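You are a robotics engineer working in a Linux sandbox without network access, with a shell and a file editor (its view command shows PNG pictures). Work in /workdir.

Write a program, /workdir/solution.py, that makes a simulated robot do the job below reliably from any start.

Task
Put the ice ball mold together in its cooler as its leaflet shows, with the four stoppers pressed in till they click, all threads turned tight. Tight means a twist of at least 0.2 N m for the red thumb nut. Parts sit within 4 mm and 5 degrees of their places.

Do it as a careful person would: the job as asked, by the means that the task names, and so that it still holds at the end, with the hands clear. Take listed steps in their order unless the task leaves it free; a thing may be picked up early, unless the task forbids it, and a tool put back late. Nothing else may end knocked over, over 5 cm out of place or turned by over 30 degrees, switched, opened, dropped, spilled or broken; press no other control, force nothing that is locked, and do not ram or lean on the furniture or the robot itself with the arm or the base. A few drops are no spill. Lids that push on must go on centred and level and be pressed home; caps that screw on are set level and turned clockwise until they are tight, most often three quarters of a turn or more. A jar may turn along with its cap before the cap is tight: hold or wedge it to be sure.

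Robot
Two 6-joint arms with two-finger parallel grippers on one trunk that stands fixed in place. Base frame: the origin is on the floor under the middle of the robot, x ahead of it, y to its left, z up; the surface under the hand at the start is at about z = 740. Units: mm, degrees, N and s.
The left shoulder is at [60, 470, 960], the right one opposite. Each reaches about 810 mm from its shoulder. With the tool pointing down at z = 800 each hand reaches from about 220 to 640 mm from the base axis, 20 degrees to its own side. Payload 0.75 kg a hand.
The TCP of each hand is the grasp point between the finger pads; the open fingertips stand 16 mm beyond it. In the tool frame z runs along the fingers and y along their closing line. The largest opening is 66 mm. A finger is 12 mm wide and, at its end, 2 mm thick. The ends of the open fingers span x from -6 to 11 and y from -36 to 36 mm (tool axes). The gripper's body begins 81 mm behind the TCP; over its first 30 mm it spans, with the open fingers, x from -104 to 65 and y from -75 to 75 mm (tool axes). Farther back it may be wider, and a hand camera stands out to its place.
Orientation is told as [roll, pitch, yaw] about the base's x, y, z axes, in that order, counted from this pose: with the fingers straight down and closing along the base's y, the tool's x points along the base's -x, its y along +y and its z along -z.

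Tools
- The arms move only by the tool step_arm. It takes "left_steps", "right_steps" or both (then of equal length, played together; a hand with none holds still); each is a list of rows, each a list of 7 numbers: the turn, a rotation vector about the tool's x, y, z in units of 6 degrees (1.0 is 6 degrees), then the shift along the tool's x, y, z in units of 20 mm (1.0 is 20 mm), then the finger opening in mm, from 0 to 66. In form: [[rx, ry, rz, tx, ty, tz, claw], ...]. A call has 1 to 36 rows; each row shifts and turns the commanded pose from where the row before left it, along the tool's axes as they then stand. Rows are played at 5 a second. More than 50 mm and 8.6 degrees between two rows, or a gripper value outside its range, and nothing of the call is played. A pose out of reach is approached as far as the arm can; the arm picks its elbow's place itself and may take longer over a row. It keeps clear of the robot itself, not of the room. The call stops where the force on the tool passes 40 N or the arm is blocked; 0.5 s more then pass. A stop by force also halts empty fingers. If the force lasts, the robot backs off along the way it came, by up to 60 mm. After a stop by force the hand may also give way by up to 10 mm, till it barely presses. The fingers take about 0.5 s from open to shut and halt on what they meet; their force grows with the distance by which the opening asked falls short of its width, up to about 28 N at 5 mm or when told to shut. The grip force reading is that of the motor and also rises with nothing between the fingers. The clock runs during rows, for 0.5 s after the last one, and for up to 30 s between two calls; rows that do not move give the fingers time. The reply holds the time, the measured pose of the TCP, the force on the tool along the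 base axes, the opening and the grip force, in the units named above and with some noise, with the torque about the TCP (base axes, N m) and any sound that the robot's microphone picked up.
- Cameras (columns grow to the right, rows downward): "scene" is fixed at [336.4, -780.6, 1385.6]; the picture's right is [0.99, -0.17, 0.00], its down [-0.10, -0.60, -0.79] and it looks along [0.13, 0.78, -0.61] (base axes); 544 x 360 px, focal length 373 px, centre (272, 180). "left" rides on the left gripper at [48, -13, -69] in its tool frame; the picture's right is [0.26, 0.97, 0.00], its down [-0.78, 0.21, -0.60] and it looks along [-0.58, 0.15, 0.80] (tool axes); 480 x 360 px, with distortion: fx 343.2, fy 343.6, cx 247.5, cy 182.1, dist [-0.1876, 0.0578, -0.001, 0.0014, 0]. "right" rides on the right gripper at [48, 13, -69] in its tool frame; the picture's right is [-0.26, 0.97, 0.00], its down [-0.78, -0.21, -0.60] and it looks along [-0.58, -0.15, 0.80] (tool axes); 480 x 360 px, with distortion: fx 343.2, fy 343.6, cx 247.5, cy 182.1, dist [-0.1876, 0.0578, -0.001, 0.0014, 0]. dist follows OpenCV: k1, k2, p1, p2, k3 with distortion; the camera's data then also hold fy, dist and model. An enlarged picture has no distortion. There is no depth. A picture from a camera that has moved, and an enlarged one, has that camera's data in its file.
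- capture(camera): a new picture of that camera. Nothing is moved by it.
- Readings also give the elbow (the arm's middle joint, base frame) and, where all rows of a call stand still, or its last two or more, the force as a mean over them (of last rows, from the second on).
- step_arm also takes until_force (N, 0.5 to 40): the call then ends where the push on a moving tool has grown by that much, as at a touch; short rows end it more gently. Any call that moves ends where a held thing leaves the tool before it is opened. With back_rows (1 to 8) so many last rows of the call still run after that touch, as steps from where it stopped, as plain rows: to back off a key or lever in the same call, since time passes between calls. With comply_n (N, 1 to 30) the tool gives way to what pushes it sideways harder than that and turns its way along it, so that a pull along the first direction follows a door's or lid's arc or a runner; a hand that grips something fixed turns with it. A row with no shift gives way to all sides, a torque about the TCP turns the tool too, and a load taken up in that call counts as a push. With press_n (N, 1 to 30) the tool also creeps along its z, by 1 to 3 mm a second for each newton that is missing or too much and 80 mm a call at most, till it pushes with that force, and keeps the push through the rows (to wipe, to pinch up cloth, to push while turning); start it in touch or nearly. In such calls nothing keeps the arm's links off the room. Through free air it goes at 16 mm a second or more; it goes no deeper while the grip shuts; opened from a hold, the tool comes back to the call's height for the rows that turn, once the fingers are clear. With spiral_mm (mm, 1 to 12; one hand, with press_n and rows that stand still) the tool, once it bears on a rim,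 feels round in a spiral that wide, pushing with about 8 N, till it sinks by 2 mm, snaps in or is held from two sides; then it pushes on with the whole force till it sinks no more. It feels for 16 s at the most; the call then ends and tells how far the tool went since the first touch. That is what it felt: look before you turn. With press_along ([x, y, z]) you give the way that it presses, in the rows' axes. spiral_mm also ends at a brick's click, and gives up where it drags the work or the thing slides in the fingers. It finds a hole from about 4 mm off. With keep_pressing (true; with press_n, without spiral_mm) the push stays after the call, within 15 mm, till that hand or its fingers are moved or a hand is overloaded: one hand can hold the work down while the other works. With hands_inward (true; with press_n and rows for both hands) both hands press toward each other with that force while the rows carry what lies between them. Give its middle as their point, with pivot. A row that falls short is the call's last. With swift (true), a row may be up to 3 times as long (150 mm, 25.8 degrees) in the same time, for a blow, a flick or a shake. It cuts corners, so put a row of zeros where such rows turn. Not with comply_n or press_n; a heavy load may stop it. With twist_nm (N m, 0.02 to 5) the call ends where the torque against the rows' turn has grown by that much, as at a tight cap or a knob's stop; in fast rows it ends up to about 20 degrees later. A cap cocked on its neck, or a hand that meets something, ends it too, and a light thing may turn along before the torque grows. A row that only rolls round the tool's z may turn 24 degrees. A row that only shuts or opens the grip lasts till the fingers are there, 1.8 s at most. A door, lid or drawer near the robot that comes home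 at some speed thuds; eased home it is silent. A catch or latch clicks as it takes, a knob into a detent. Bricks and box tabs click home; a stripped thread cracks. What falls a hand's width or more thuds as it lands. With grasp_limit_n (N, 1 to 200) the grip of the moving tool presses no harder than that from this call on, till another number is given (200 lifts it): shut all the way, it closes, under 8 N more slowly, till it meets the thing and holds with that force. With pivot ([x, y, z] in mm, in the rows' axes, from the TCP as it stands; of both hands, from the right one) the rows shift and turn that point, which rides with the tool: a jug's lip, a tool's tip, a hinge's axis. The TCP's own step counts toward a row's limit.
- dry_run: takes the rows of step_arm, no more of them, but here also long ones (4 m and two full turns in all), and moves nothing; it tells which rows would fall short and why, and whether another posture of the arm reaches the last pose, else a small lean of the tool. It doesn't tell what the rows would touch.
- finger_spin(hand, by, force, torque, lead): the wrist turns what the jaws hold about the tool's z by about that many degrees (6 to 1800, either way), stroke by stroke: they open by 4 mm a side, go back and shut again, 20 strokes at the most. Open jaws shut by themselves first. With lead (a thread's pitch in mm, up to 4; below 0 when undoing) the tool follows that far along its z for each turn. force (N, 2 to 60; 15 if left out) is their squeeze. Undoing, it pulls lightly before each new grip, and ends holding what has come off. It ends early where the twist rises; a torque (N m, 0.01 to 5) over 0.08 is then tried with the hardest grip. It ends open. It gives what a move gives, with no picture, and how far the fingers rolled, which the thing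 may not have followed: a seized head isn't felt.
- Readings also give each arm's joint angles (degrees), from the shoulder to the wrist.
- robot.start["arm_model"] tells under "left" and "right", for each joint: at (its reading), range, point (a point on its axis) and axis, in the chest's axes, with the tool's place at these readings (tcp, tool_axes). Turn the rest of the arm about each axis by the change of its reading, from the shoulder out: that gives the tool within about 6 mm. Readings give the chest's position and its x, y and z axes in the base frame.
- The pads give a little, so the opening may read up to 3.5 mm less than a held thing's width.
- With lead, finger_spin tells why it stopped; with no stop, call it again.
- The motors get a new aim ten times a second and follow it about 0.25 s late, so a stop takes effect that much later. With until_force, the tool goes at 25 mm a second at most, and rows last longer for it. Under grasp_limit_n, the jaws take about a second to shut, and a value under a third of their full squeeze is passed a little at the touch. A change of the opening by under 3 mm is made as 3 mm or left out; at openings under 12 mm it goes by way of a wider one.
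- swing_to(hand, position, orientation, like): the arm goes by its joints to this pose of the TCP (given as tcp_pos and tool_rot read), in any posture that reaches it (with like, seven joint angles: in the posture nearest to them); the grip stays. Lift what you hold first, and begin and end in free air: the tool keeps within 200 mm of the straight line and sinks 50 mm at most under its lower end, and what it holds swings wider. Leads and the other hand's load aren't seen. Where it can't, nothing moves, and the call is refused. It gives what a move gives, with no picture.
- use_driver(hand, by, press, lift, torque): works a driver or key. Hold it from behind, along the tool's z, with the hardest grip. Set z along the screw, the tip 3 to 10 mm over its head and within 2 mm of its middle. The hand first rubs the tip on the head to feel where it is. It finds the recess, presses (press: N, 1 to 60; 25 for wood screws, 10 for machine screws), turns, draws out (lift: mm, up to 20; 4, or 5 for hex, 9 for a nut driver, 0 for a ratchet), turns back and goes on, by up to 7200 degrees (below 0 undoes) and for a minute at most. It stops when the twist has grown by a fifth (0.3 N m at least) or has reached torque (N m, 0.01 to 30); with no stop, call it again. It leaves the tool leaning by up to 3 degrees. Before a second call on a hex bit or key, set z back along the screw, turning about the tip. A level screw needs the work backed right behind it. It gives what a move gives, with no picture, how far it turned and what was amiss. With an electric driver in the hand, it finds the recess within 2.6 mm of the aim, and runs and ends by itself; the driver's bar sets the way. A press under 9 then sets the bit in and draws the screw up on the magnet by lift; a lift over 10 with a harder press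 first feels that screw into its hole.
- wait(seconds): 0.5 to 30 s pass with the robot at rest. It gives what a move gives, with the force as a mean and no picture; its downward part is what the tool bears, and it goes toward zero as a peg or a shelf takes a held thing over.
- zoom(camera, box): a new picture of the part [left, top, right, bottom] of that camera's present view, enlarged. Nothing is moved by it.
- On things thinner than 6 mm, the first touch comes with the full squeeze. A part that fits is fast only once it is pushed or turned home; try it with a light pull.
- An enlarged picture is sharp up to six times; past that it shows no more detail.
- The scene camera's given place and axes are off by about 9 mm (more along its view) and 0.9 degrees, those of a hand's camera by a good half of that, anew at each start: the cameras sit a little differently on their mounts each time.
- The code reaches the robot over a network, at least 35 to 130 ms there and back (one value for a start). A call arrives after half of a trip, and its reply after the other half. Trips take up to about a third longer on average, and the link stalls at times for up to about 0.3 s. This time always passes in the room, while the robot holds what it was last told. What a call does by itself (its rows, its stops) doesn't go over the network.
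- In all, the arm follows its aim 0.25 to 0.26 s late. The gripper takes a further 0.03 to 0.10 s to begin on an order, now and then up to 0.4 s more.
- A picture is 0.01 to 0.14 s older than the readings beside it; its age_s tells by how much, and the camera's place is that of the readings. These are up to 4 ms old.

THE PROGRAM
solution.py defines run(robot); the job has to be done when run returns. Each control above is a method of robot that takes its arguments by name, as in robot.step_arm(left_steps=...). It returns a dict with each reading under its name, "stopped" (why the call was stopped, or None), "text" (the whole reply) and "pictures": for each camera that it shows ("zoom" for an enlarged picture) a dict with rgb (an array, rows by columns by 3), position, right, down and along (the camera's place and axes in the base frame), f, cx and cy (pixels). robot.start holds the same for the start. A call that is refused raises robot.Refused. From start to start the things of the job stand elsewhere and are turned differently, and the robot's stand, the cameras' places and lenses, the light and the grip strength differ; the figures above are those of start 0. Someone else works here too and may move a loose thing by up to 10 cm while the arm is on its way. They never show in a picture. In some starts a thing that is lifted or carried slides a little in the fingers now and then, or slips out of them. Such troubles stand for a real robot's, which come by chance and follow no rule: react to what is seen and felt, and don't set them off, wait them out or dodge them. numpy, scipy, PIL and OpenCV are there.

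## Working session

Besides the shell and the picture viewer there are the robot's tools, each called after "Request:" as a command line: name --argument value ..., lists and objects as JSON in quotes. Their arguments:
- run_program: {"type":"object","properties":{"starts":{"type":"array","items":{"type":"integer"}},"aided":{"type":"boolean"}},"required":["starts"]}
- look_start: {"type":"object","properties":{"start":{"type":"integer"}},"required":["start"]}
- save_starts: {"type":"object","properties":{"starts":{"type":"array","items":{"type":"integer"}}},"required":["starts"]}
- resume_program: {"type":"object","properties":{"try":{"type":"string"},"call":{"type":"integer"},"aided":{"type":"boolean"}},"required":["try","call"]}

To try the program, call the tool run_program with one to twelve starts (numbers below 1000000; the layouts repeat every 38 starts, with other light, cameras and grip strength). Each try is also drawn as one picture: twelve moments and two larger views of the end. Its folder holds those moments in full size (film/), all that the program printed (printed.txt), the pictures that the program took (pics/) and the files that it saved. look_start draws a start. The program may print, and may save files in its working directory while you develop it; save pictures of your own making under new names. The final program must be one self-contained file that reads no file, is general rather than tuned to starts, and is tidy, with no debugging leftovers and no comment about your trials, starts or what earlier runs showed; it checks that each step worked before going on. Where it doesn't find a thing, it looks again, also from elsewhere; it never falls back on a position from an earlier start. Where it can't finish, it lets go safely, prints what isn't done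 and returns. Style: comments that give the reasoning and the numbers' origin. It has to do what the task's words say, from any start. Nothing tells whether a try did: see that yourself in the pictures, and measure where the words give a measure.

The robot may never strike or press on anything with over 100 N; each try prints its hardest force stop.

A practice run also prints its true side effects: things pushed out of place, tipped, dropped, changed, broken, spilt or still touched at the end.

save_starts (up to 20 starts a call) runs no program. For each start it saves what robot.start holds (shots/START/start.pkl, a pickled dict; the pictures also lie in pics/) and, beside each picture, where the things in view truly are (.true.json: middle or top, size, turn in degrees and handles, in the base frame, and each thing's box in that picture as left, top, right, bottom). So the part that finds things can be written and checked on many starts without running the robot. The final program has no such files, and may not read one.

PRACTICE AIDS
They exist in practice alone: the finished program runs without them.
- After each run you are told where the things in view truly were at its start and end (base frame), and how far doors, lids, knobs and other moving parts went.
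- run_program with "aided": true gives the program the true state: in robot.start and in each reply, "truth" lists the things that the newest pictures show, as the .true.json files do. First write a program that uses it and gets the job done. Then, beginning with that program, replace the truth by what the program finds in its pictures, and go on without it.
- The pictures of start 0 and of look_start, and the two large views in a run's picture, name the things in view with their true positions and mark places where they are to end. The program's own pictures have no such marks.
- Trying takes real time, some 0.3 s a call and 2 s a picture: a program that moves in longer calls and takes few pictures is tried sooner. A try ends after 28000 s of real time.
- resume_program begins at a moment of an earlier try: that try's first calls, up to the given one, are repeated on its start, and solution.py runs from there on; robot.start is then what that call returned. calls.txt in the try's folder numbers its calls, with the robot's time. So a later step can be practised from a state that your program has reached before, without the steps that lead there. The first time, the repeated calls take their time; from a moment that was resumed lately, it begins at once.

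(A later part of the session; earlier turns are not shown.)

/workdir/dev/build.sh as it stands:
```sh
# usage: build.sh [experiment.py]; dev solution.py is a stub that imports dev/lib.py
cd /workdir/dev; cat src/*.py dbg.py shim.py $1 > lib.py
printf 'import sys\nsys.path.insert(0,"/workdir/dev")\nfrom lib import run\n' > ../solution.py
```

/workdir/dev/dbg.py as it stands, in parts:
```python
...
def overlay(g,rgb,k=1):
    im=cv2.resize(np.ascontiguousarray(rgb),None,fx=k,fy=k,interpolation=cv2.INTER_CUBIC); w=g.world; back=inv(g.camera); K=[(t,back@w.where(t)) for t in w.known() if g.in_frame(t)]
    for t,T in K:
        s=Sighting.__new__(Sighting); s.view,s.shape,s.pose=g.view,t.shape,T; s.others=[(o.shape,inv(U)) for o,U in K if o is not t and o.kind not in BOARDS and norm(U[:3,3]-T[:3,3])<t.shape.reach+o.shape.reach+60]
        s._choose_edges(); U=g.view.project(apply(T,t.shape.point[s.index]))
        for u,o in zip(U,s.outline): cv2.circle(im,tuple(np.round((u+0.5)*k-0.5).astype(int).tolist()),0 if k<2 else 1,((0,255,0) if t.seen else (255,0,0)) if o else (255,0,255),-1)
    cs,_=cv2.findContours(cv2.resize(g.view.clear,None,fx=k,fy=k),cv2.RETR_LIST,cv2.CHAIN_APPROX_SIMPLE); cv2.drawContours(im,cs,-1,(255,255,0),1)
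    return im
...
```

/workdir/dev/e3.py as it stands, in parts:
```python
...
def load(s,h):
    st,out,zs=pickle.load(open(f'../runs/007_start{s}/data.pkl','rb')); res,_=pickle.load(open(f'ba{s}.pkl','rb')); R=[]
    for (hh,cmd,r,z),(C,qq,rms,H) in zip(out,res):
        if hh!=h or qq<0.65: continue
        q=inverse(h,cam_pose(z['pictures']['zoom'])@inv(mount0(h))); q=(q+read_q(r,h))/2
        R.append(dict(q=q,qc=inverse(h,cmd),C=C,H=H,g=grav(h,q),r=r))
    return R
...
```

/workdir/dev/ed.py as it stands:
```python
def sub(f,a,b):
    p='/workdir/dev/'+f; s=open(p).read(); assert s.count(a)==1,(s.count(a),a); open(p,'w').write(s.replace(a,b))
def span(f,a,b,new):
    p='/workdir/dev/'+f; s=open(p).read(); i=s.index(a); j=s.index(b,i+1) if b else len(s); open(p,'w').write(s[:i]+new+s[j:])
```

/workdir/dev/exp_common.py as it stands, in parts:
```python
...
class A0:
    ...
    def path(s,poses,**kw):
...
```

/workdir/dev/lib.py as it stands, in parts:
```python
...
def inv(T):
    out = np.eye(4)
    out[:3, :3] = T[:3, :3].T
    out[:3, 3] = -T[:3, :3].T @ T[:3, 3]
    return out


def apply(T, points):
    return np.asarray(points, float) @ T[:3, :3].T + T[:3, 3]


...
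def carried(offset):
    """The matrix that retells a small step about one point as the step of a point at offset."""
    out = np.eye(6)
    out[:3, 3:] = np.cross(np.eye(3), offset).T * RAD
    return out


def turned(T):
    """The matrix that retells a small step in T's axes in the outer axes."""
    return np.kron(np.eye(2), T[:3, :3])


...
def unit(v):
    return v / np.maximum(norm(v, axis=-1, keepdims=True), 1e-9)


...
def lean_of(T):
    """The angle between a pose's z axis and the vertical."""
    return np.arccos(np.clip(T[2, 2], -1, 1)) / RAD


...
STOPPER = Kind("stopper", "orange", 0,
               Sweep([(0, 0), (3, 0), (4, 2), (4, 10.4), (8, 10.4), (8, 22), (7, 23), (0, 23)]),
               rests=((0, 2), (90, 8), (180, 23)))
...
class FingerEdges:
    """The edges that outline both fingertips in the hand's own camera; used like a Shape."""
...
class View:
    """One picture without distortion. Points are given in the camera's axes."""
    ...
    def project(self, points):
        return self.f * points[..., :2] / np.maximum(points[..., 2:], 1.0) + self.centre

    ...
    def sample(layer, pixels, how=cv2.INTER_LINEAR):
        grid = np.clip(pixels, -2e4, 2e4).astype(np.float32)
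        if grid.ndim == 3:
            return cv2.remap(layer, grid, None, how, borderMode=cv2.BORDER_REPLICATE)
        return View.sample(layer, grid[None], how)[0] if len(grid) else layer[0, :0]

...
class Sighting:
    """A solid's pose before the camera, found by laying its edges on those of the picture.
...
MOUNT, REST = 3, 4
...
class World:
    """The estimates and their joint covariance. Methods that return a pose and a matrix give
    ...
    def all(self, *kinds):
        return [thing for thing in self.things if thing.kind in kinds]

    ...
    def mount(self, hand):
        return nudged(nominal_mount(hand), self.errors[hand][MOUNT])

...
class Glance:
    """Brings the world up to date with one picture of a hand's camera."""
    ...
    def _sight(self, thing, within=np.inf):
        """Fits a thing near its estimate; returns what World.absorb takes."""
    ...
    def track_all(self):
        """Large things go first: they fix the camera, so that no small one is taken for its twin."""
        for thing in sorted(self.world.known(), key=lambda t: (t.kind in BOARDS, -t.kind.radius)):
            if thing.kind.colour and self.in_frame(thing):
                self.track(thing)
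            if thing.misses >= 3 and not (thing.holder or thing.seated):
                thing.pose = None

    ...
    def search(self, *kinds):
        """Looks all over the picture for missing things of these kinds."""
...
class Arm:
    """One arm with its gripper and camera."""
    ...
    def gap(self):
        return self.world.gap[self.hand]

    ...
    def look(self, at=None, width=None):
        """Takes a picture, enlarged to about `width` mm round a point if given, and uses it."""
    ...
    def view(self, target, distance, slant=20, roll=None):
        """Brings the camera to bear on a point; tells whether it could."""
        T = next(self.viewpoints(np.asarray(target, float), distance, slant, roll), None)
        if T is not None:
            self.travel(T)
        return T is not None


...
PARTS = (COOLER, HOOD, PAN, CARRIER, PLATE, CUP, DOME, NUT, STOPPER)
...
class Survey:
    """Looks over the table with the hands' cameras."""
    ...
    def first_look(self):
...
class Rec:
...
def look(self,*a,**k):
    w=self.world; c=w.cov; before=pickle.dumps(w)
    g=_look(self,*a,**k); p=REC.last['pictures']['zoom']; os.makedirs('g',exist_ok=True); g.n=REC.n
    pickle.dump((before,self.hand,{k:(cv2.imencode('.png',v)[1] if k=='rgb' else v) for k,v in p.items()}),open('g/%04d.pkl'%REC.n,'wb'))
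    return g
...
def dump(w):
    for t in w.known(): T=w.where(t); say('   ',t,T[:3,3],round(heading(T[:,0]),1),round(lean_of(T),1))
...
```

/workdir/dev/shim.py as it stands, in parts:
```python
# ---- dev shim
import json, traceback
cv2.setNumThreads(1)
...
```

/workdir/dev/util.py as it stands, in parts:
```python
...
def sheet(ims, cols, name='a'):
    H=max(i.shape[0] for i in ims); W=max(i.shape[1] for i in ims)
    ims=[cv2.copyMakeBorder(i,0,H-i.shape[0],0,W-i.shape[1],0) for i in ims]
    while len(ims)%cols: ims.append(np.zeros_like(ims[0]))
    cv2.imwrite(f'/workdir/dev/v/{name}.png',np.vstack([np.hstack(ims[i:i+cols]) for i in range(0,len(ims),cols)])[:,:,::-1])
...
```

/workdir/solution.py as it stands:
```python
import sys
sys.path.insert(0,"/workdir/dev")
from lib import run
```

View /workdir/dev/v/a.png

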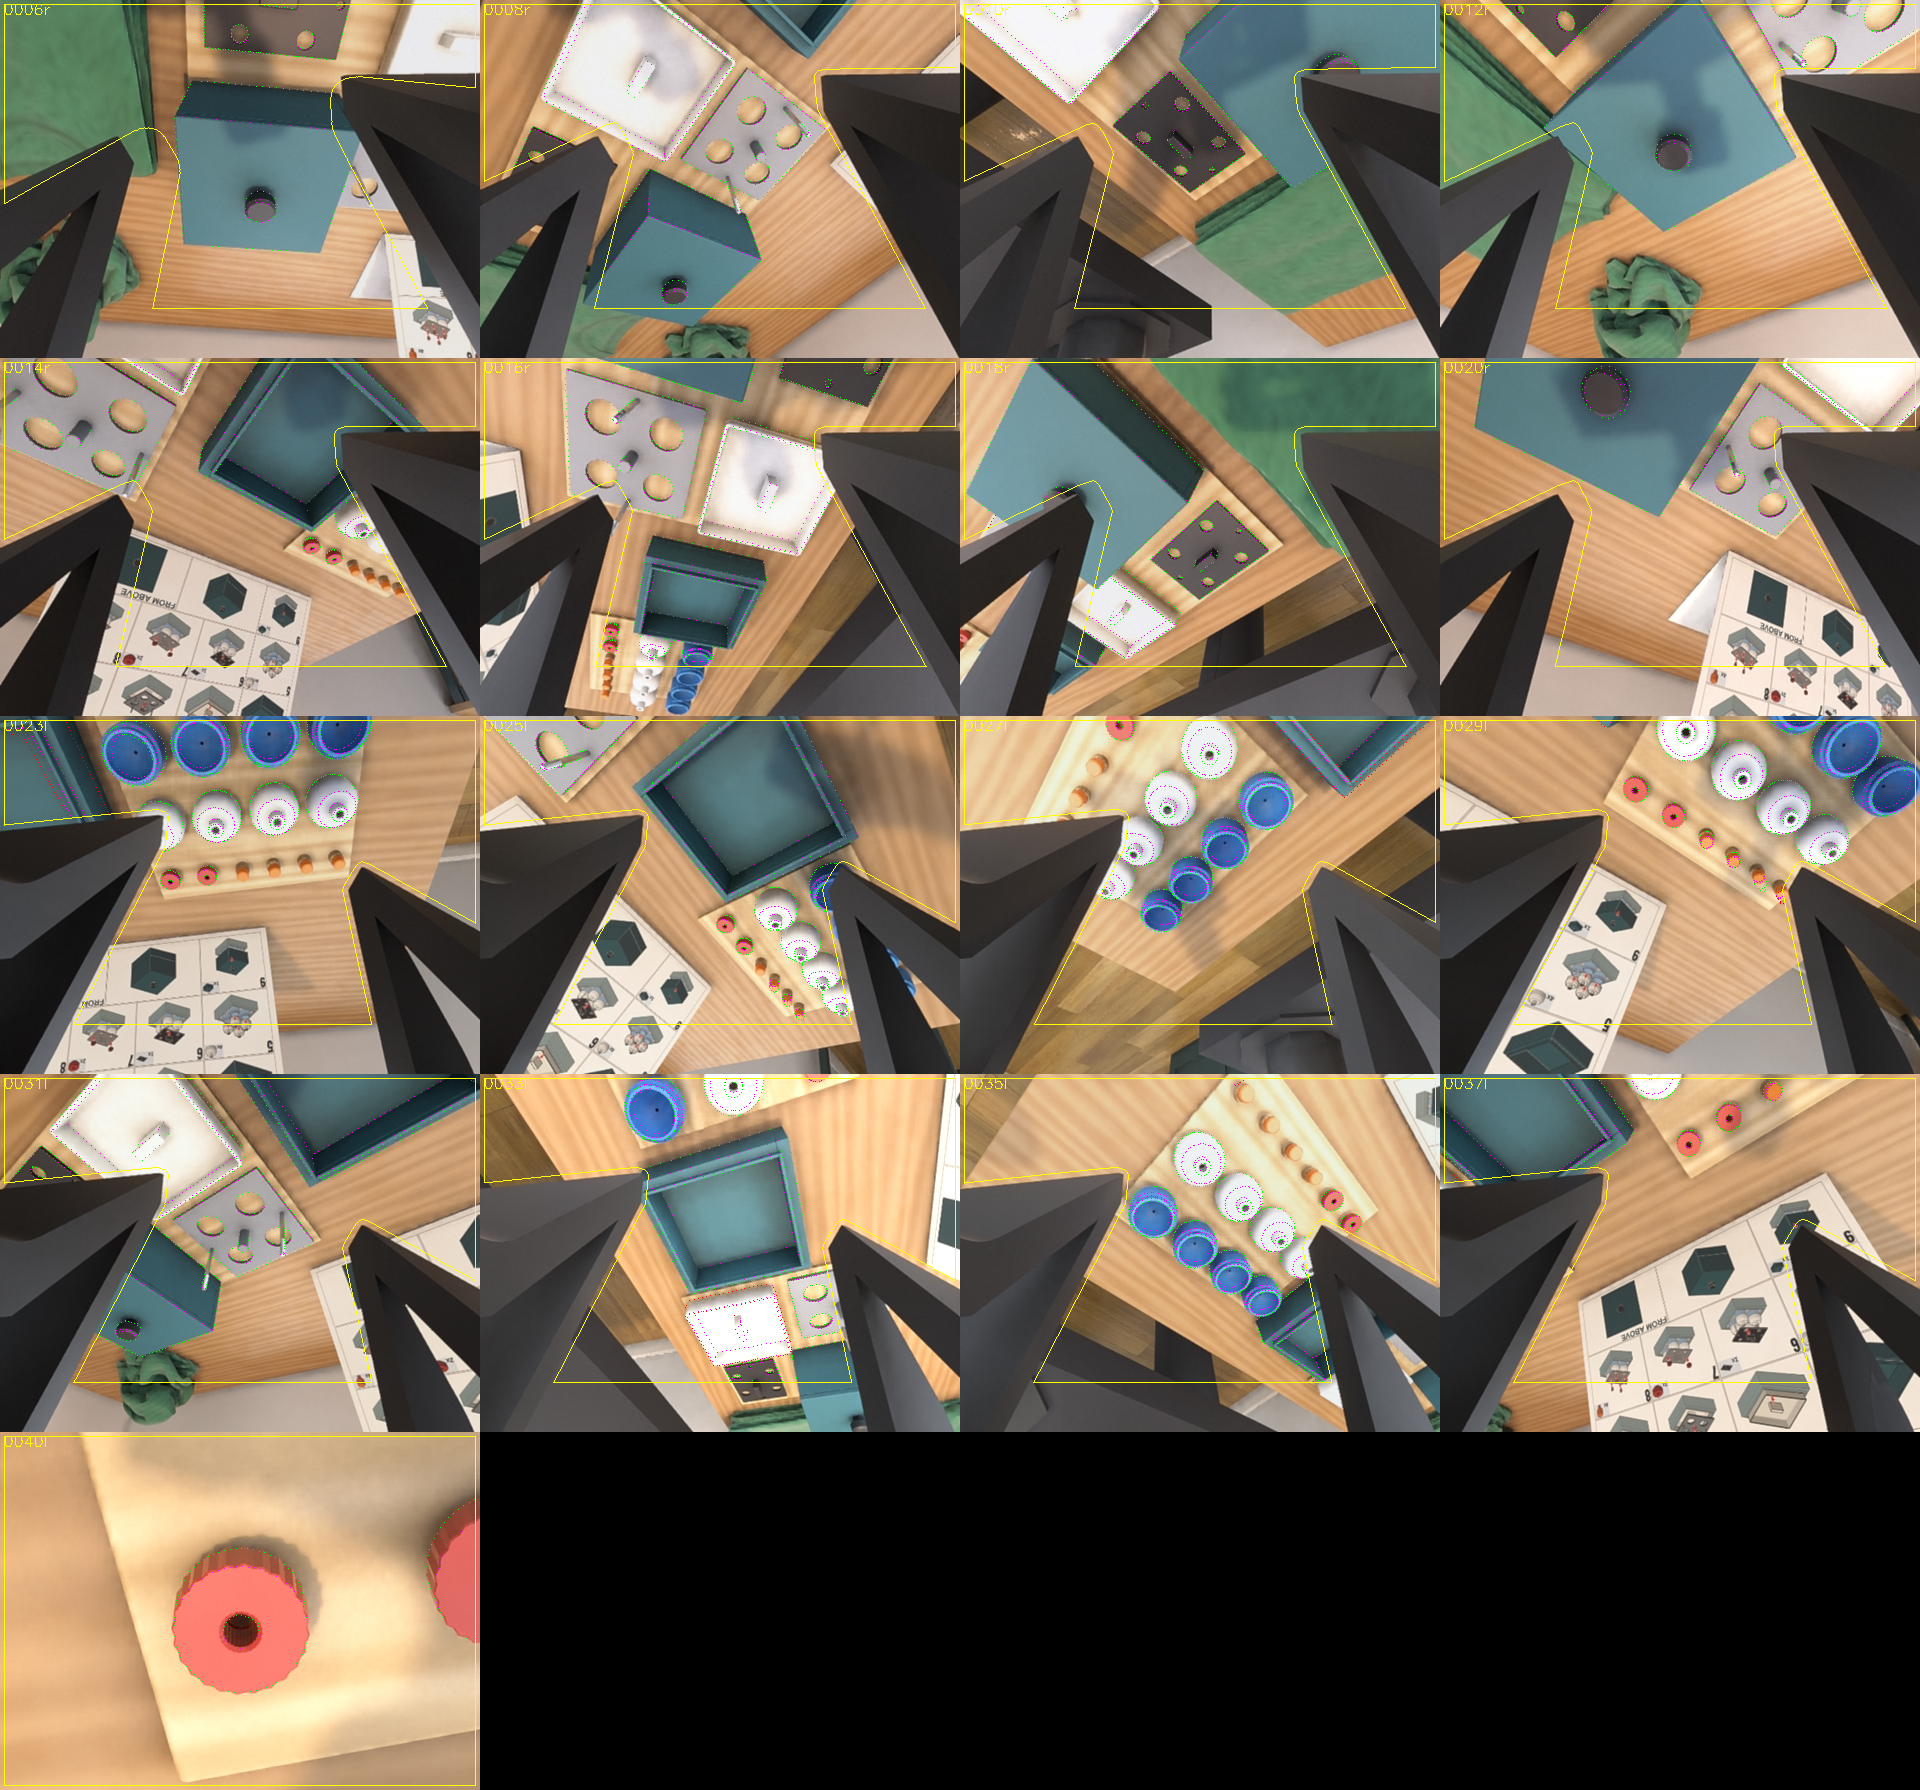

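```bash
cd /workdir/dev && export OMP_NUM_THREADS=1 OPENBLAS_NUM_THREADS=1 && cat ../shots/7/pics/*scene.true.json | head -c 700; cat > x2.py <<'E'
def run(robot):
    global REC
    REC=Rec(robot); w=World(); arms=[Arm(REC,w,h) for h in ('right','left')]; s=Survey(w,arms); truth=REC.truth
    s.first_look(); dump(w); pickle.dump((w,truth),open('w.pkl','wb'))
    a=arms[1]; P=[np.array(t['middle']) for t in truth if 'stopper' in t['name']]
    for roll in (0,-90):
        c=np.mean(P,0)
        if a.view(c,260,roll=roll):
            a.look().search(STOPPER)
            for p in P: a.look(p,90).search(STOPPER)
    print('missing',[t for t in w.all(*PARTS) if t.pose is None],w.finger_fits,'cpu',time.process_time())
E
sh build.sh x2.py; cat > t.py <<'E'
from show import *
for f in files(15,1,['0-20']):
    w,h,p=load(f); v=View(p); m=w.mount(h)
    D=np.zeros((6,len(w.cov))); D[:,w.slots[h][MOUNT]]=-turned(inv(m))@carried(-m[:3,3]); sp=D@w.cov@D.T+np.diag([0.1,0.1,0.2,0.2,0.2,0.1])**2
    s=Sighting(v,FingerEdges(w.gap[h]),'black',inv(m),sp,first_reach=25); print(s.support,s.share,s.surprise,s.step)
w,h,p=load(files(15,1)[-1]); print(w.errors)
E
python t.py
```

```text
{"time_s": 0.0, "things": [{"name": "mold cooler", "centre": [531.0, 29.0, 768.0], "size": [170.0, 170.0, 56.0], "yaw": 170.0, "tilt": 0, "foot_top_z": [740.0, 796.0], "box": [205, 168, 283, 228]}, {"name": "water pan", "centre": [382.0, -170.0, 763.0], "size": [142.0, 142.0, 30.0], "yaw": -90.0, "tilt": 0, "foot_top_z": [748.0, 778.0], "box": [296, 141, 342, 188]}, {"name": "mold carrier", "centre": [546.0, -170.0, 789.0], "size": [142.0, 142.0, 82.0], "yaw": -90.0, "tilt": 0, "foot_top_z": [748.0, 830.0], "box": [268, 123, 295, 147]}, {"name": "blue mold cup", "centre": [369.0, 389.0, 766.0], "size": [56.0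, 56.0, 36.0], "yaw": -93.0, "tilt": 0, "foot_top_z": [748.0, 784.0], "box": [228, 300.683150229126313 1.0 2.763551309348009 [-2.89 -7.34  1.59 -0.44 -0.39  0.28]
0.756613040198221 1.0 2.7032940661559595 [-3.81 -6.96 -0.46 -0.26  0.14  0.18]
0.5939518441702933 1.0 0.4745842844351074 [-0.03 -0.03  0.08 -0.05  0.23  0.03]
0.6837619465869934 1.0 0.5149378754321702 [-0.01  0.07  0.01 -0.1   0.11  0.  ]
0.6932721720895277 1.0 0.8486201171518485 [-0.07  0.1  -0.01 -0.11  0.11 -0.05]
0.7537035147673242 1.0 0.5845877879400515 [-0.01  0.04  0.16 -0.04  0.09 -0.01]
0.5915628654769328 1.0 0.15754457722451515 [-0.01  0.04  0.   -0.04  0.03  0.  ]
0.6834589649434016 1.0 0.6597615660362495 [ 0.01  0.08  0.01 -0.08  0.08 -0.01]
{'left': array([[ 0.  ,  0.  ,  1.95,  0.34, -0.23, -1.25],
       [ 0.  ,  0.79, -0.43,  3.45, -1.02,  1.05],
       [ 0.  , -0.03, -0.01, -0.07,  0.16,  0.  ],
       [-0.27, -4.07, -0.09,  0.37,  0.11, -0.47],
       [ 0.  ,  0.  , -0.01,  0.  , -0.  , -0.  ]]), 'right': array([[ 0.  ,  4.59, -5.88, -0.5 ,  0.43, -0.25],
       [ 0.  , -0.03, -0.14, -0.56, -0.51, -2.1 ],
       [ 0.  , -0.05, -0.02, -0.03, -0.84,  0.  ],
       [-6.73,  1.73, -1.03, -0.28, -0.23, -0.19],
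       [-0.  ,  0.  , -0.  ,  0.  , -0.  , -0.  ]])}
```

```bash
cd /workdir/dev && sed -i "s/t\['middle'\]/t['centre']/" x2.py && python - <<'E'
import pickle
s=pickle.load(open('/workdir/shots/7/start.pkl','rb')); print(s.keys())
E
grep -n truth exp_common.py x1.py | head; python - <<'E'
import sys; sys.path.insert(0,'/workdir/dev')
from ed import *
sub('x2.py',"truth=REC.truth","truth=json.load(open(glob.glob('/workdir/shots/%d/pics/*scene.true.json'%(START%38))[0]))['things']")
sub('shim.py',"import json, traceback","import json, traceback, glob, re\nSTART=int((re.findall(r'start(\\d+)',os.getcwd())+['1'])[0])")
E
sh build.sh x2.py; python mock.py 1 | tail -1
```

```text
dict_keys(['stopped', 'text', 't', 'left_tcp_pos', 'left_tool_rot', 'left_ft_force', 'left_ft_torque', 'left_finger_gap', 'left_grasp_force', 'left_joint angles', 'left_elbow', 'right_tcp_pos', 'right_tool_rot', 'right_ft_force', 'right_ft_torque', 'right_finger_gap', 'right_grasp_force', 'right_joint angles', 'right_elbow', 'chest position', 'chest axes', 'pictures', 'arm_model'])
missing [cooler, water pan, carrier, clamp plate, hood, cup, cup, cup, cup, dome, dome, dome, dome, thumb nut, thumb nut, stopper, stopper, stopper, stopper] {'left': 0, 'right': 0} cpu 12.360041572
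```

Request:
run_program --starts '[39,43,45,52,69,60,78,104]'

```text
start 39: the program ran to its end; ended at 97 s after 48 calls; force stops 0; side effects: none; picture: runs/016_start39/film.png
truly, at the start (base frame, mm): mold cooler middle [427.0, 87.0, 768.0], turned -89.0 degrees; water pan middle [386.0, -117.0, 763.0], turned -89.0 degrees; mold carrier middle [550.0, -113.0, 789.0], turned -89.0 degrees; blue mold cup middle [388.0, 430.0, 766.0], turned -89.0 degrees; white mold dome middle [468.0, 431.0, 770.0], turned -89.0 degrees; blue mold cup middle [389.0, 363.0, 766.0], turned -89.0 degrees; white mold dome middle [469.0, 364.0, 770.0], turned -89.0 degrees; blue mold cup middle [390.0, 296.0, 766.0], turned -89.0 degrees; white mold dome middle [470.0, 297.0, 770.0], turned -89.0 degrees; blue mold cup middle [391.0, 229.0, 766.0], turned -89.0 degrees; white mold dome middle [471.0, 230.0, 770.0], turned -89.0 degrees; clamp plate middle [369.0, -307.0, 761.0], turned -89.0 degrees; cooler hood middle [541.0, -304.0, 808.0], turned -89.0 degrees; orange stopper middle [548.0, 445.0, 761.0], turned -89.0 degrees; orange stopper middle [548.0, 403.0, 761.0], turned -89.0 degrees; orange stopper middle [549.0, 361.0, 761.0], turned -89.0 degrees
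truly, at the end (base frame, mm): mold cooler middle [427.0, 87.0, 768.0], turned -89.0 degrees; water pan middle [386.0, -117.0, 763.0], turned -89.0 degrees; mold carrier middle [550.0, -113.0, 789.0], turned -89.0 degrees; blue mold cup middle [388.0, 430.0, 766.0], turned -89.0 degrees; white mold dome middle [468.0, 431.0, 770.0], turned -89.0 degrees; blue mold cup middle [389.0, 363.0, 766.0], turned -89.0 degrees; white mold dome middle [469.0, 364.0, 770.0], turned -89.0 degrees; blue mold cup middle [390.0, 296.0, 766.0], turned -89.0 degrees; white mold dome middle [470.0, 297.0, 770.0], turned -89.0 degrees; blue mold cup middle [391.0, 229.0, 766.0], turned -89.0 degrees; white mold dome middle [471.0, 230.0, 770.0], turned -89.0 degrees; clamp plate middle [369.0, -307.0, 761.0], turned -89.0 degrees; cooler hood middle [541.0, -304.0, 808.0], turned -89.0 degrees; orange stopper middle [548.0, 445.0, 761.0], turned -89.0 degrees; orange stopper middle [548.0, 403.0, 761.0], turned -89.0 degrees; orange stopper middle [549.0, 361.0, 761.0], turned -89.0 degrees
missing [] {'left': 8, 'right': 8} cpu 10.561717001

start 43: the program ran to its end; ended at 99 s after 48 calls; force stops 0; side effects: none; picture: runs/016_start43/film.png
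truly, at the start (base frame, mm): mold cooler middle [517.0, 89.0, 768.0], turned -5.0 degrees; water pan middle [361.0, -114.0, 763.0], turned -87.0 degrees; mold carrier middle [524.0, -104.0, 789.0], turned -87.0 degrees; blue mold cup middle [357.0, 435.0, 766.0], turned -91.0 degrees; white mold dome middle [437.0, 434.0, 770.0], turned -91.0 degrees; blue mold cup middle [356.0, 368.0, 766.0], turned -91.0 degrees; white mold dome middle [436.0, 367.0, 770.0], turned -91.0 degrees; blue mold cup middle [356.0, 301.0, 766.0], turned -91.0 degrees; white mold dome middle [436.0, 300.0, 770.0], turned -91.0 degrees; white mold dome middle [435.0, 233.0, 770.0], turned -91.0 degrees; clamp plate middle [335.0, -277.0, 761.0], turned 162.0 degrees; cooler hood middle [523.0, -294.0, 808.0], turned -87.0 degrees; orange stopper middle [528.0, 460.0, 756.0], turned -72.0 degrees; orange stopper middle [530.0, 388.0, 756.0], turned 169.0 degrees; orange stopper middle [537.0, 312.0, 756.0], turned -102.0 degrees; orange stopper middle [503.0, 305.0, 756.0], turned 138.0 degrees
truly, at the end (base frame, mm): mold cooler middle [517.0, 89.0, 768.0], turned -5.0 degrees; water pan middle [361.0, -114.0, 763.0], turned -87.0 degrees; mold carrier middle [524.0, -104.0, 789.0], turned -87.0 degrees; blue mold cup middle [357.0, 435.0, 766.0], turned -91.0 degrees; white mold dome middle [437.0, 434.0, 770.0], turned -91.0 degrees; blue mold cup middle [356.0, 368.0, 766.0], turned -91.0 degrees; white mold dome middle [436.0, 367.0, 770.0], turned -91.0 degrees; blue mold cup middle [356.0, 301.0, 766.0], turned -91.0 degrees; white mold dome middle [436.0, 300.0, 770.0], turned -91.0 degrees; white mold dome middle [435.0, 233.0, 770.0], turned -91.0 degrees; clamp plate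 middle [335.0, -277.0, 761.0], turned 162.0 degrees; cooler hood middle [523.0, -294.0, 808.0], turned -87.0 degrees; orange stopper middle [528.0, 460.0, 756.0], turned -72.0 degrees; orange stopper middle [530.0, 388.0, 756.0], turned 169.0 degrees; orange stopper middle [537.0, 312.0, 756.0], turned -102.0 degrees; orange stopper middle [503.0, 305.0, 756.0], turned 138.0 degrees
missing [] {'left': 8, 'right': 8} cpu 9.148887583

start 45: the program ran to its end; ended at 101 s after 48 calls; force stops 0; side effects: none; picture: runs/016_start45/film.png
truly, at the start (base frame, mm): mold cooler middle [531.0, 29.0, 768.0], turned 170.0 degrees; water pan middle [382.0, -170.0, 763.0], turned -90.0 degrees; mold carrier middle [546.0, -170.0, 789.0], turned -90.0 degrees; blue mold cup middle [369.0, 389.0, 766.0], turned -93.0 degrees; white mold dome middle [449.0, 385.0, 770.0], turned -93.0 degrees; blue mold cup middle [366.0, 322.0, 766.0], turned -93.0 degrees; white mold dome middle [446.0, 318.0, 770.0], turned -93.0 degrees; blue mold cup middle [371.0, 235.0, 766.0], turned 173.0 degrees; white mold dome middle [443.0, 251.0, 770.0], turned -93.0 degrees; blue mold cup middle [349.0, 144.0, 763.0], turned -45.0 degrees; white mold dome middle [440.0, 184.0, 770.0], turned -93.0 degrees; clamp plate middle [361.0, -360.0, 761.0], turned -90.0 degrees; cooler hood middle [533.0, -360.0, 808.0], turned -90.0 degrees; orange stopper middle [575.0, 426.0, 748.0], turned -162.0 degrees; orange stopper middle [528.0, 352.0, 761.0], turned -93.0 degrees; orange stopper middle [511.0, 302.0, 756.0], turned -87.0 degrees
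truly, at the end (base frame, mm): mold cooler middle [531.0, 29.0, 768.0], turned 170.0 degrees; water pan middle [382.0, -170.0, 763.0], turned -90.0 degrees; mold carrier middle [546.0, -170.0, 789.0], turned -90.0 degrees; blue mold cup middle [369.0, 389.0, 766.0], turned -93.0 degrees; white mold dome middle [449.0, 385.0, 770.0], turned -93.0 degrees; blue mold cup middle [366.0, 322.0, 766.0], turned -93.0 degrees; white mold dome middle [446.0, 318.0, 770.0], turned -93.0 degrees; blue mold cup middle [371.0, 235.0, 766.0], turned 173.0 degrees; white mold dome middle [443.0, 251.0, 770.0], turned -93.0 degrees; blue mold cup middle [349.0, 144.0, 763.0], turned -45.0 degrees; white mold dome middle [440.0, 184.0, 770.0], turned -93.0 degrees; clamp plate middle [361.0, -360.0, 761.0], turned -90.0 degrees; cooler hood middle [533.0, -360.0, 808.0], turned -90.0 degrees; orange stopper middle [575.0, 426.0, 748.0], turned -162.0 degrees; orange stopper middle [528.0, 352.0, 761.0], turned -93.0 degrees; orange stopper middle [511.0, 302.0, 756.0], turned -87.0 degrees
missing [] {'left': 8, 'right': 8} cpu 9.5911747

start 52: the program ran to its end; ended at 102 s after 48 calls; force stops 0; side effects: none; picture: runs/016_start52/film.png
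truly, at the start (base frame, mm): mold cooler middle [455.0, -20.0, 768.0], turned -90.0 degrees; water pan middle [358.0, -208.0, 763.0], turned -88.0 degrees; mold carrier middle [532.0, -206.0, 789.0], turned 102.0 degrees; blue mold cup middle [375.0, 340.0, 766.0], turned -90.0 degrees; white mold dome middle [455.0, 340.0, 770.0], turned -90.0 degrees; blue mold cup middle [375.0, 273.0, 766.0], turned -90.0 degrees; white mold dome middle [455.0, 273.0, 770.0], turned -90.0 degrees; blue mold cup middle [375.0, 206.0, 766.0], turned -90.0 degrees; white mold dome middle [455.0, 206.0, 770.0], turned -90.0 degrees; blue mold cup middle [342.0, 115.0, 766.0], turned -109.0 degrees; white mold dome middle [471.0, 109.0, 770.0], turned 96.0 degrees; clamp plate middle [343.0, -398.0, 761.0], turned -88.0 degrees; cooler hood middle [515.0, -393.0, 808.0], turned -88.0 degrees; orange stopper middle [573.0, 446.0, 748.0], turned 92.0 degrees; orange stopper middle [535.0, 310.0, 761.0], turned -90.0 degrees; orange stopper middle [511.0, 275.0, 756.0], turned 174.0 degrees
truly, at the end (base frame, mm): mold cooler middle [455.0, -20.0, 768.0], turned -90.0 degrees; water pan middle [358.0, -208.0, 763.0], turned -88.0 degrees; mold carrier middle [532.0, -206.0, 789.0], turned 102.0 degrees; blue mold cup middle [375.0, 340.0, 766.0], turned -90.0 degrees; white mold dome middle [455.0, 340.0, 770.0], turned -90.0 degrees; blue mold cup middle [375.0, 273.0, 766.0], turned -90.0 degrees; white mold dome middle [455.0, 273.0, 770.0], turned -90.0 degrees; blue mold cup middle [375.0, 206.0, 766.0], turned -90.0 degrees; white mold dome middle [455.0, 206.0, 770.0], turned -90.0 degrees; blue mold cup middle [342.0, 115.0, 766.0], turned -109.0 degrees; white mold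 dome middle [471.0, 109.0, 770.0], turned 96.0 degrees; clamp plate middle [343.0, -398.0, 761.0], turned -88.0 degrees; cooler hood middle [515.0, -393.0, 808.0], turned -88.0 degrees; orange stopper middle [573.0, 446.0, 748.0], turned 92.0 degrees; orange stopper middle [535.0, 310.0, 761.0], turned -90.0 degrees; orange stopper middle [511.0, 275.0, 756.0], turned 174.0 degrees
missing [] {'left': 8, 'right': 8} cpu 8.544906081

start 69: the program ran to its end; ended at 100 s after 48 calls; force stops 0; side effects: none; picture: runs/016_start69/film.png
truly, at the start (base frame, mm): mold cooler middle [592.0, 110.0, 768.0], turned 5.0 degrees; water pan middle [394.0, -41.0, 763.0], turned -158.0 degrees; mold carrier middle [587.0, -75.0, 789.0], turned -90.0 degrees; blue mold cup middle [425.0, 490.0, 766.0], turned -90.0 degrees; white mold dome middle [505.0, 490.0, 770.0], turned -90.0 degrees; blue mold cup middle [425.0, 423.0, 766.0], turned -90.0 degrees; white mold dome middle [505.0, 423.0, 770.0], turned -90.0 degrees; blue mold cup middle [425.0, 356.0, 766.0], turned -90.0 degrees; white mold dome middle [505.0, 356.0, 770.0], turned -90.0 degrees; blue mold cup middle [392.0, 270.0, 766.0], turned -64.0 degrees; white mold dome middle [517.0, 242.0, 768.0], turned -102.0 degrees; clamp plate middle [403.0, -265.0, 761.0], turned -90.0 degrees; cooler hood middle [575.0, -265.0, 808.0], turned -90.0 degrees; orange stopper middle [636.0, 529.0, 748.0], turned -57.0 degrees; orange stopper middle [585.0, 460.0, 761.0], turned -90.0 degrees; orange stopper middle [585.0, 418.0, 761.0], turned -90.0 degrees
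truly, at the end (base frame, mm): mold cooler middle [592.0, 110.0, 768.0], turned 5.0 degrees; water pan middle [394.0, -41.0, 763.0], turned -158.0 degrees; mold carrier middle [587.0, -75.0, 789.0], turned -90.0 degrees; blue mold cup middle [425.0, 490.0, 766.0], turned -90.0 degrees; white mold dome middle [505.0, 490.0, 770.0], turned -90.0 degrees; blue mold cup middle [425.0, 423.0, 766.0], turned -90.0 degrees; white mold dome middle [505.0, 423.0, 770.0], turned -90.0 degrees; blue mold cup middle [425.0, 356.0, 766.0], turned -90.0 degrees; white mold dome middle [505.0, 356.0, 770.0], turned -90.0 degrees; blue mold cup middle [392.0, 270.0, 766.0], turned -64.0 degrees; white mold dome middle [517.0, 242.0, 768.0], turned -102.0 degrees; clamp plate middle [403.0, -265.0, 761.0], turned -90.0 degrees; cooler hood middle [575.0, -265.0, 808.0], turned -90.0 degrees; orange stopper middle [636.0, 529.0, 748.0], turned -57.0 degrees; orange stopper middle [585.0, 460.0, 761.0], turned -90.0 degrees; orange stopper middle [585.0, 418.0, 761.0], turned -90.0 degrees
missing [stopper] {'left': 8, 'right': 8} cpu 10.437655737

start 60: the program ran to its end; ended at 102 s after 48 calls; force stops 0; side effects: none; picture: runs/016_start60/film.png
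truly, at the start (base frame, mm): mold cooler middle [521.0, 36.0, 768.0], turned -92.0 degrees; water pan middle [416.0, -154.0, 763.0], turned 99.0 degrees; mold carrier middle [595.0, -167.0, 789.0], turned -90.0 degrees; blue mold cup middle [413.0, 385.0, 766.0], turned -89.0 degrees; white mold dome middle [493.0, 386.0, 770.0], turned -89.0 degrees; blue mold cup middle [414.0, 318.0, 766.0], turned -89.0 degrees; white mold dome middle [494.0, 319.0, 770.0], turned -89.0 degrees; blue mold cup middle [415.0, 251.0, 766.0], turned -89.0 degrees; white mold dome middle [495.0, 252.0, 770.0], turned -89.0 degrees; blue mold cup middle [416.0, 184.0, 766.0], turned -89.0 degrees; white mold dome middle [496.0, 185.0, 770.0], turned -89.0 degrees; clamp plate middle [401.0, -307.0, 761.0], turned -179.0 degrees; cooler hood middle [582.0, -357.0, 808.0], turned -90.0 degrees; orange stopper middle [592.0, 408.0, 756.0], turned 127.0 degrees; orange stopper middle [573.0, 357.0, 761.0], turned -89.0 degrees; orange stopper middle [590.0, 321.0, 756.0], turned 129.0 degrees
truly, at the end (base frame, mm): mold cooler middle [521.0, 36.0, 768.0], turned -92.0 degrees; water pan middle [416.0, -154.0, 763.0], turned 99.0 degrees; mold carrier middle [595.0, -167.0, 789.0], turned -90.0 degrees; blue mold cup middle [413.0, 385.0, 766.0], turned -89.0 degrees; white mold dome middle [493.0, 386.0, 770.0], turned -89.0 degrees; blue mold cup middle [414.0, 318.0, 766.0], turned -89.0 degrees; white mold dome middle [494.0, 319.0, 770.0], turned -89.0 degrees; blue mold cup middle [415.0, 251.0, 766.0], turned -89.0 degrees; white mold dome middle [495.0, 252.0, 770.0], turned -89.0 degrees; blue mold cup middle [416.0, 184.0, 766.0], turned -89.0 degrees; white mold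 dome middle [496.0, 185.0, 770.0], turned -89.0 degrees; clamp plate middle [401.0, -307.0, 761.0], turned -179.0 degrees; cooler hood middle [582.0, -357.0, 808.0], turned -90.0 degrees; orange stopper middle [592.0, 408.0, 756.0], turned 127.0 degrees; orange stopper middle [573.0, 357.0, 761.0], turned -89.0 degrees; orange stopper middle [590.0, 321.0, 756.0], turned 129.0 degrees
missing [clamp plate] {'left': 8, 'right': 8} cpu 13.107718214

start 78: the program ran to its end; ended at 96 s after 48 calls; force stops 0; side effects: none; picture: runs/016_start78/film.png
truly, at the start (base frame, mm): mold cooler middle [499.0, 33.0, 768.0], turned 168.0 degrees; water pan middle [473.0, -175.0, 763.0], turned -90.0 degrees; mold carrier middle [637.0, -175.0, 789.0], turned -90.0 degrees; blue mold cup middle [475.0, 390.0, 766.0], turned -90.0 degrees; white mold dome middle [555.0, 390.0, 770.0], turned -90.0 degrees; blue mold cup middle [475.0, 323.0, 766.0], turned -90.0 degrees; white mold dome middle [555.0, 323.0, 770.0], turned -90.0 degrees; blue mold cup middle [475.0, 256.0, 766.0], turned -90.0 degrees; white mold dome middle [555.0, 256.0, 770.0], turned -90.0 degrees; blue mold cup middle [475.0, 189.0, 766.0], turned -90.0 degrees; white mold dome middle [555.0, 189.0, 770.0], turned -90.0 degrees; clamp plate middle [447.0, -328.0, 761.0], turned 7.0 degrees; cooler hood middle [625.0, -365.0, 808.0], turned -90.0 degrees; orange stopper middle [656.0, 413.0, 756.0], turned -131.0 degrees; orange stopper middle [618.0, 369.0, 756.0], turned 72.0 degrees; orange stopper middle [605.0, 266.0, 756.0], turned 120.0 degrees
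truly, at the end (base frame, mm): mold cooler middle [499.0, 33.0, 768.0], turned 168.0 degrees; water pan middle [473.0, -175.0, 763.0], turned -90.0 degrees; mold carrier middle [637.0, -175.0, 789.0], turned -90.0 degrees; blue mold cup middle [475.0, 390.0, 766.0], turned -90.0 degrees; white mold dome middle [555.0, 390.0, 770.0], turned -90.0 degrees; blue mold cup middle [475.0, 323.0, 766.0], turned -90.0 degrees; white mold dome middle [555.0, 323.0, 770.0], turned -90.0 degrees; blue mold cup middle [475.0, 256.0, 766.0], turned -90.0 degrees; white mold dome middle [555.0, 256.0, 770.0], turned -90.0 degrees; blue mold cup middle [475.0, 189.0, 766.0], turned -90.0 degrees; white mold dome middle [555.0, 189.0, 770.0], turned -90.0 degrees; clamp plate middle [447.0, -328.0, 761.0], turned 7.0 degrees; cooler hood middle [625.0, -365.0, 808.0], turned -90.0 degrees; orange stopper middle [656.0, 413.0, 756.0], turned -131.0 degrees; orange stopper middle [618.0, 369.0, 756.0], turned 72.0 degrees; orange stopper middle [605.0, 266.0, 756.0], turned 120.0 degrees
missing [] {'left': 8, 'right': 8} cpu 8.806141504

start 104: the program ran to its end; ended at 98 s after 48 calls; force stops 0; side effects: none; picture: runs/016_start104/film.png
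truly, at the start (base frame, mm): mold cooler middle [550.0, -14.0, 768.0], turned 84.0 degrees; water pan middle [415.0, -208.0, 763.0], turned -91.0 degrees; mold carrier middle [579.0, -212.0, 789.0], turned -91.0 degrees; blue mold cup middle [425.0, 340.0, 766.0], turned -90.0 degrees; white mold dome middle [505.0, 340.0, 770.0], turned -90.0 degrees; blue mold cup middle [425.0, 273.0, 766.0], turned -90.0 degrees; white mold dome middle [505.0, 273.0, 770.0], turned -90.0 degrees; blue mold cup middle [425.0, 206.0, 766.0], turned -90.0 degrees; white mold dome middle [505.0, 206.0, 770.0], turned -90.0 degrees; blue mold cup middle [425.0, 139.0, 766.0], turned -90.0 degrees; white mold dome middle [505.0, 139.0, 770.0], turned -90.0 degrees; clamp plate middle [391.0, -398.0, 761.0], turned -91.0 degrees; cooler hood middle [563.0, -401.0, 808.0], turned -91.0 degrees; orange stopper middle [578.0, 375.0, 756.0], turned 156.0 degrees; orange stopper middle [563.0, 315.0, 756.0], turned -133.0 degrees; orange stopper middle [558.0, 278.0, 756.0], turned -90.0 degrees
truly, at the end (base frame, mm): mold cooler middle [550.0, -14.0, 768.0], turned 84.0 degrees; water pan middle [415.0, -208.0, 763.0], turned -91.0 degrees; mold carrier middle [579.0, -212.0, 789.0], turned -91.0 degrees; blue mold cup middle [425.0, 340.0, 766.0], turned -90.0 degrees; white mold dome middle [505.0, 340.0, 770.0], turned -90.0 degrees; blue mold cup middle [425.0, 273.0, 766.0], turned -90.0 degrees; white mold dome middle [505.0, 273.0, 770.0], turned -90.0 degrees; blue mold cup middle [425.0, 206.0, 766.0], turned -90.0 degrees; white mold dome middle [505.0, 206.0, 770.0], turned -90.0 degrees; blue mold cup middle [425.0, 139.0, 766.0], turned -90.0 degrees; white mold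 dome middle [505.0, 139.0, 770.0], turned -90.0 degrees; clamp plate middle [391.0, -398.0, 761.0], turned -91.0 degrees; cooler hood middle [563.0, -401.0, 808.0], turned -91.0 degrees; orange stopper middle [578.0, 375.0, 756.0], turned 156.0 degrees; orange stopper middle [563.0, 315.0, 756.0], turned -133.0 degrees; orange stopper middle [558.0, 278.0, 756.0], turned -90.0 degrees
missing [] {'left': 2, 'right': 8} cpu 8.775164259
```

```bash
cd /workdir/dev && export OMP_NUM_THREADS=1 OPENBLAS_NUM_THREADS=1 && cat > t.py <<'E'
from show import *
ims=[]
for s in (39,43,45,52,69,60):
    fs=files(16,s)[16:]
    for f in (fs[1],fs[-2]):
        w,h,p=load(f); g=Glance(w,h,p); g.track_all(); g.search(STOPPER); im=overlay(g,p['rgb']); cv2.putText(im,'%d %s'%(s,f[-8:-4]),(3,14),0,.5,(0,0,0)); ims.append(im)
sheet(ims,4)
E
python t.py
```

```text
(no output)
```

View /workdir/dev/v/a.png

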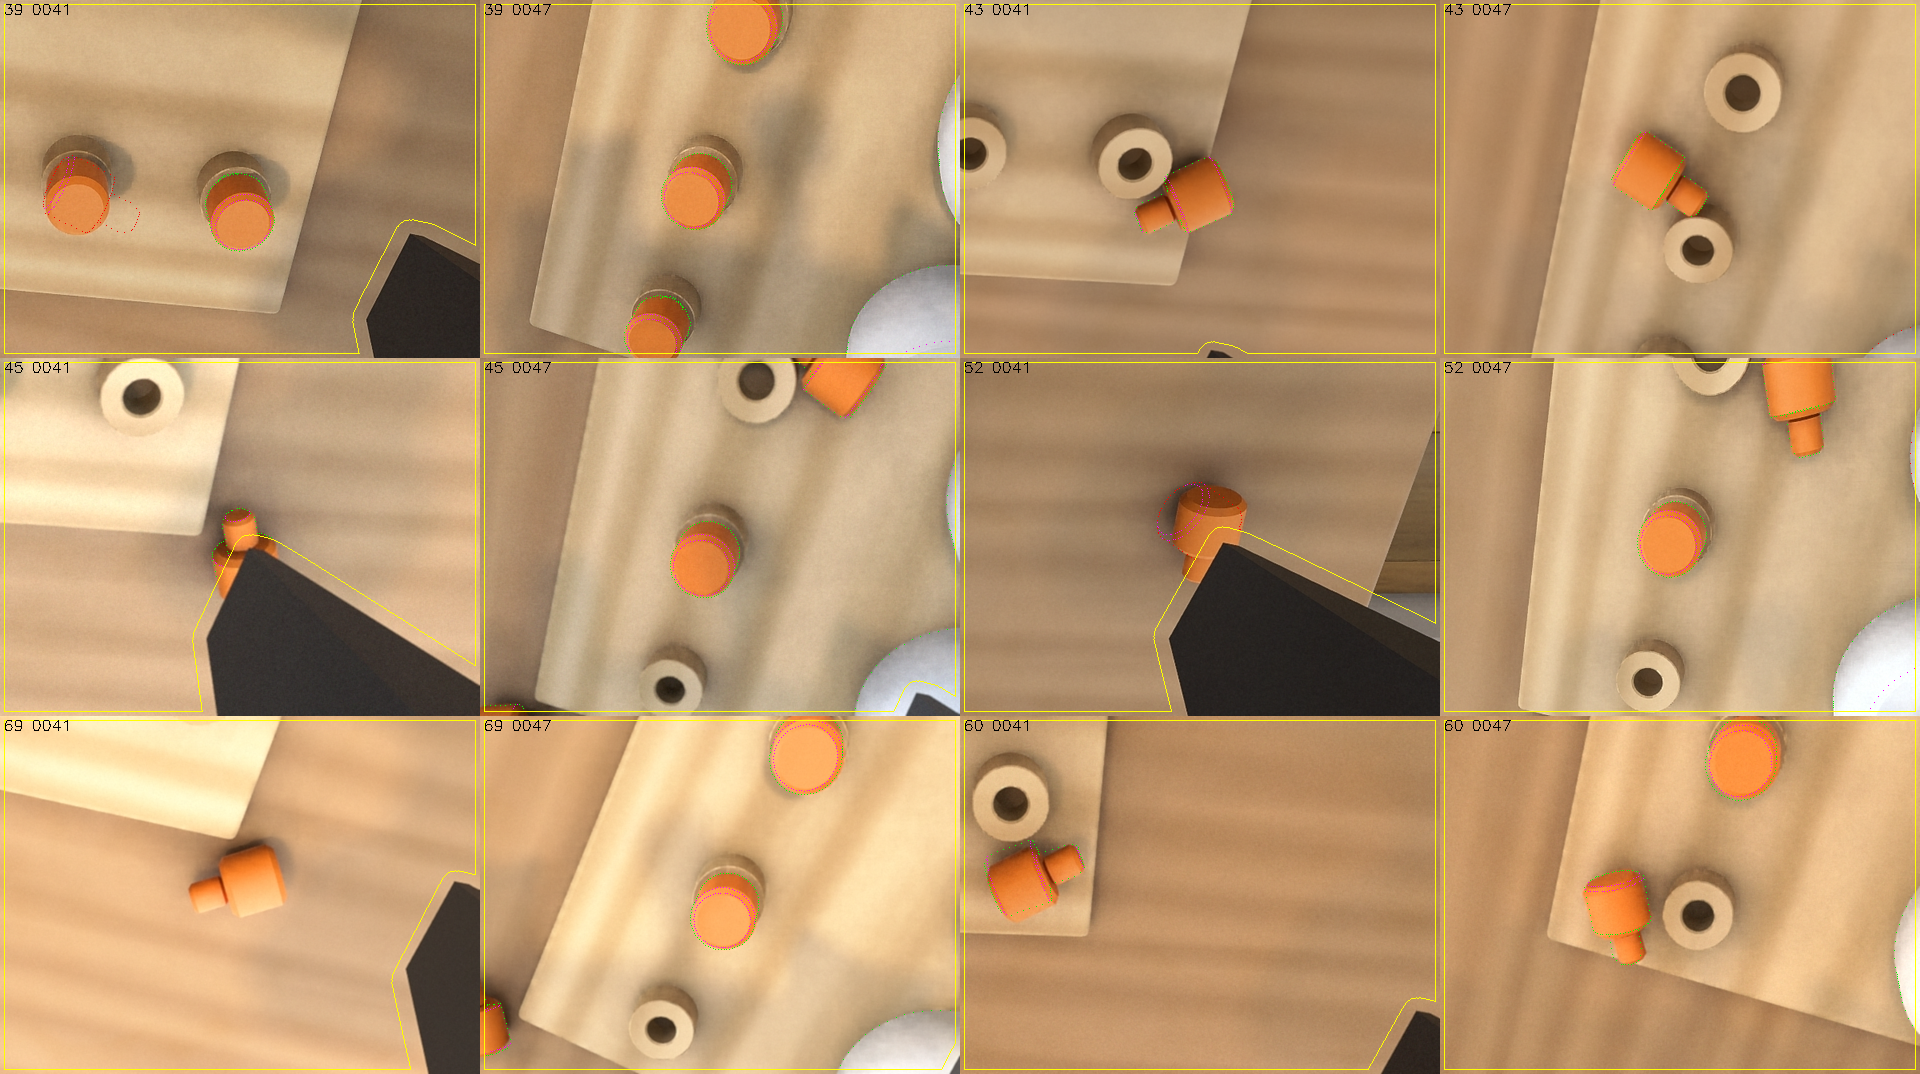

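```bash
cd /workdir/dev && export OMP_NUM_THREADS=1 OPENBLAS_NUM_THREADS=1 && cat >> show.py <<'E'
def rectify(g,rgb,T,xr,zr,k=20):
    """picture laid on the plane through T's z axis that faces the camera; grid every mm (ticks)"""
    eye=apply(inv(T),g.camera[:3,3]); side=unit(np.cross(UP,eye)); xs=np.arange(xr[0],xr[1],1/k); zs=np.arange(zr[1],zr[0],-1/k)
    P=xs[None,:,None]*side+zs[:,None,None]*UP; im=View.sample(rgb,g.view.project(apply(inv(g.camera)@T,P)),cv2.INTER_CUBIC).copy()
    for x in range(int(xr[0]),int(xr[1])+1):
        for z in range(int(zr[0]),int(zr[1])+1):
            cv2.circle(im,(int((x-xr[0])*k),int((zr[1]-z)*k)),2 if x%5==0 and z%5==0 else 0,(0,0,255) if x or z else (0,0,0),-1)
    return im,90-np.arccos(unit(eye)[2])/RAD
E
cat > t.py <<'E'
from show import *
out=[]
for s in (43,45,52,60,78,104):
    for f in files(16,s)[17:]:
        w,h,p=load(f)
        if p['f']<400: continue
        g=Glance(w,h,p); g.track_all()
        for t in w.all(STOPPER):
            if t.seen and lean_of(t.pose)>70:
                sg=g._sight(t)[0]
                if sg.share>.95 and sg.support>.6: im,a=rectify(g,p['rgb'],t.pose,(-11,11),(-3,26)); out.append((abs(a),im,sg.support))
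out.sort(key=lambda o:o[0]); print([(round(o[0]),round(o[2],2)) for o in out]); sheet([o[1] for o in out[:4]],4)
E
python t.py; grep -o '"name": "orange stopper"[^}]*' ../shots/1/pics/*scene.true.json | head -1; grep -o '"name": "[a-z ]*", "centre": [^]]*], "size": [^]]*]' ../shots/1/pics/*scene.true.json | sed 's/"centre[^]]*]//' | sort -u
```

```text
[(1, np.float64(0.72)), (3, np.float64(0.85)), (3, np.float64(0.86)), (3, np.float64(0.77)), (4, np.float64(0.81)), (4, np.float64(0.81)), (16, np.float64(0.76)), (18, np.float64(0.76)), (18, np.float64(0.8)), (19, np.float64(0.81)), (19, np.float64(0.83)), (19, np.float64(0.81)), (20, np.float64(0.71)), (21, np.float64(0.82)), (21, np.float64(0.63)), (23, np.float64(0.76)), (23, np.float64(0.77)), (24, np.float64(0.83)), (25, np.float64(0.79)), (28, np.float64(0.86)), (33, np.float64(0.83))]
"name": "orange stopper", "centre": [548.0, 444.0, 761.0], "size": [16.0, 16.0, 23.0], "yaw": -89.0, "tilt": 0, "foot_top_z": [750.0, 773.0], "box": [171, 281, 179, 290]
"name": "blue mold cup", , "size": [56.0, 56.0, 36.0]
"name": "clamp plate", , "size": [140.0, 100.0, 26.0]
"name": "cooler hood", , "size": [170.0, 170.0, 120.0]
"name": "mold carrier", , "size": [142.0, 142.0, 82.0]
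"name": "mold cooler", , "size": [170.0, 170.0, 56.0]
"name": "orange stopper", , "size": [16.0, 16.0, 23.0]
"name": "water pan", , "size": [142.0, 142.0, 30.0]
"name": "white mold dome", , "size": [56.0, 56.0, 45.0]
```

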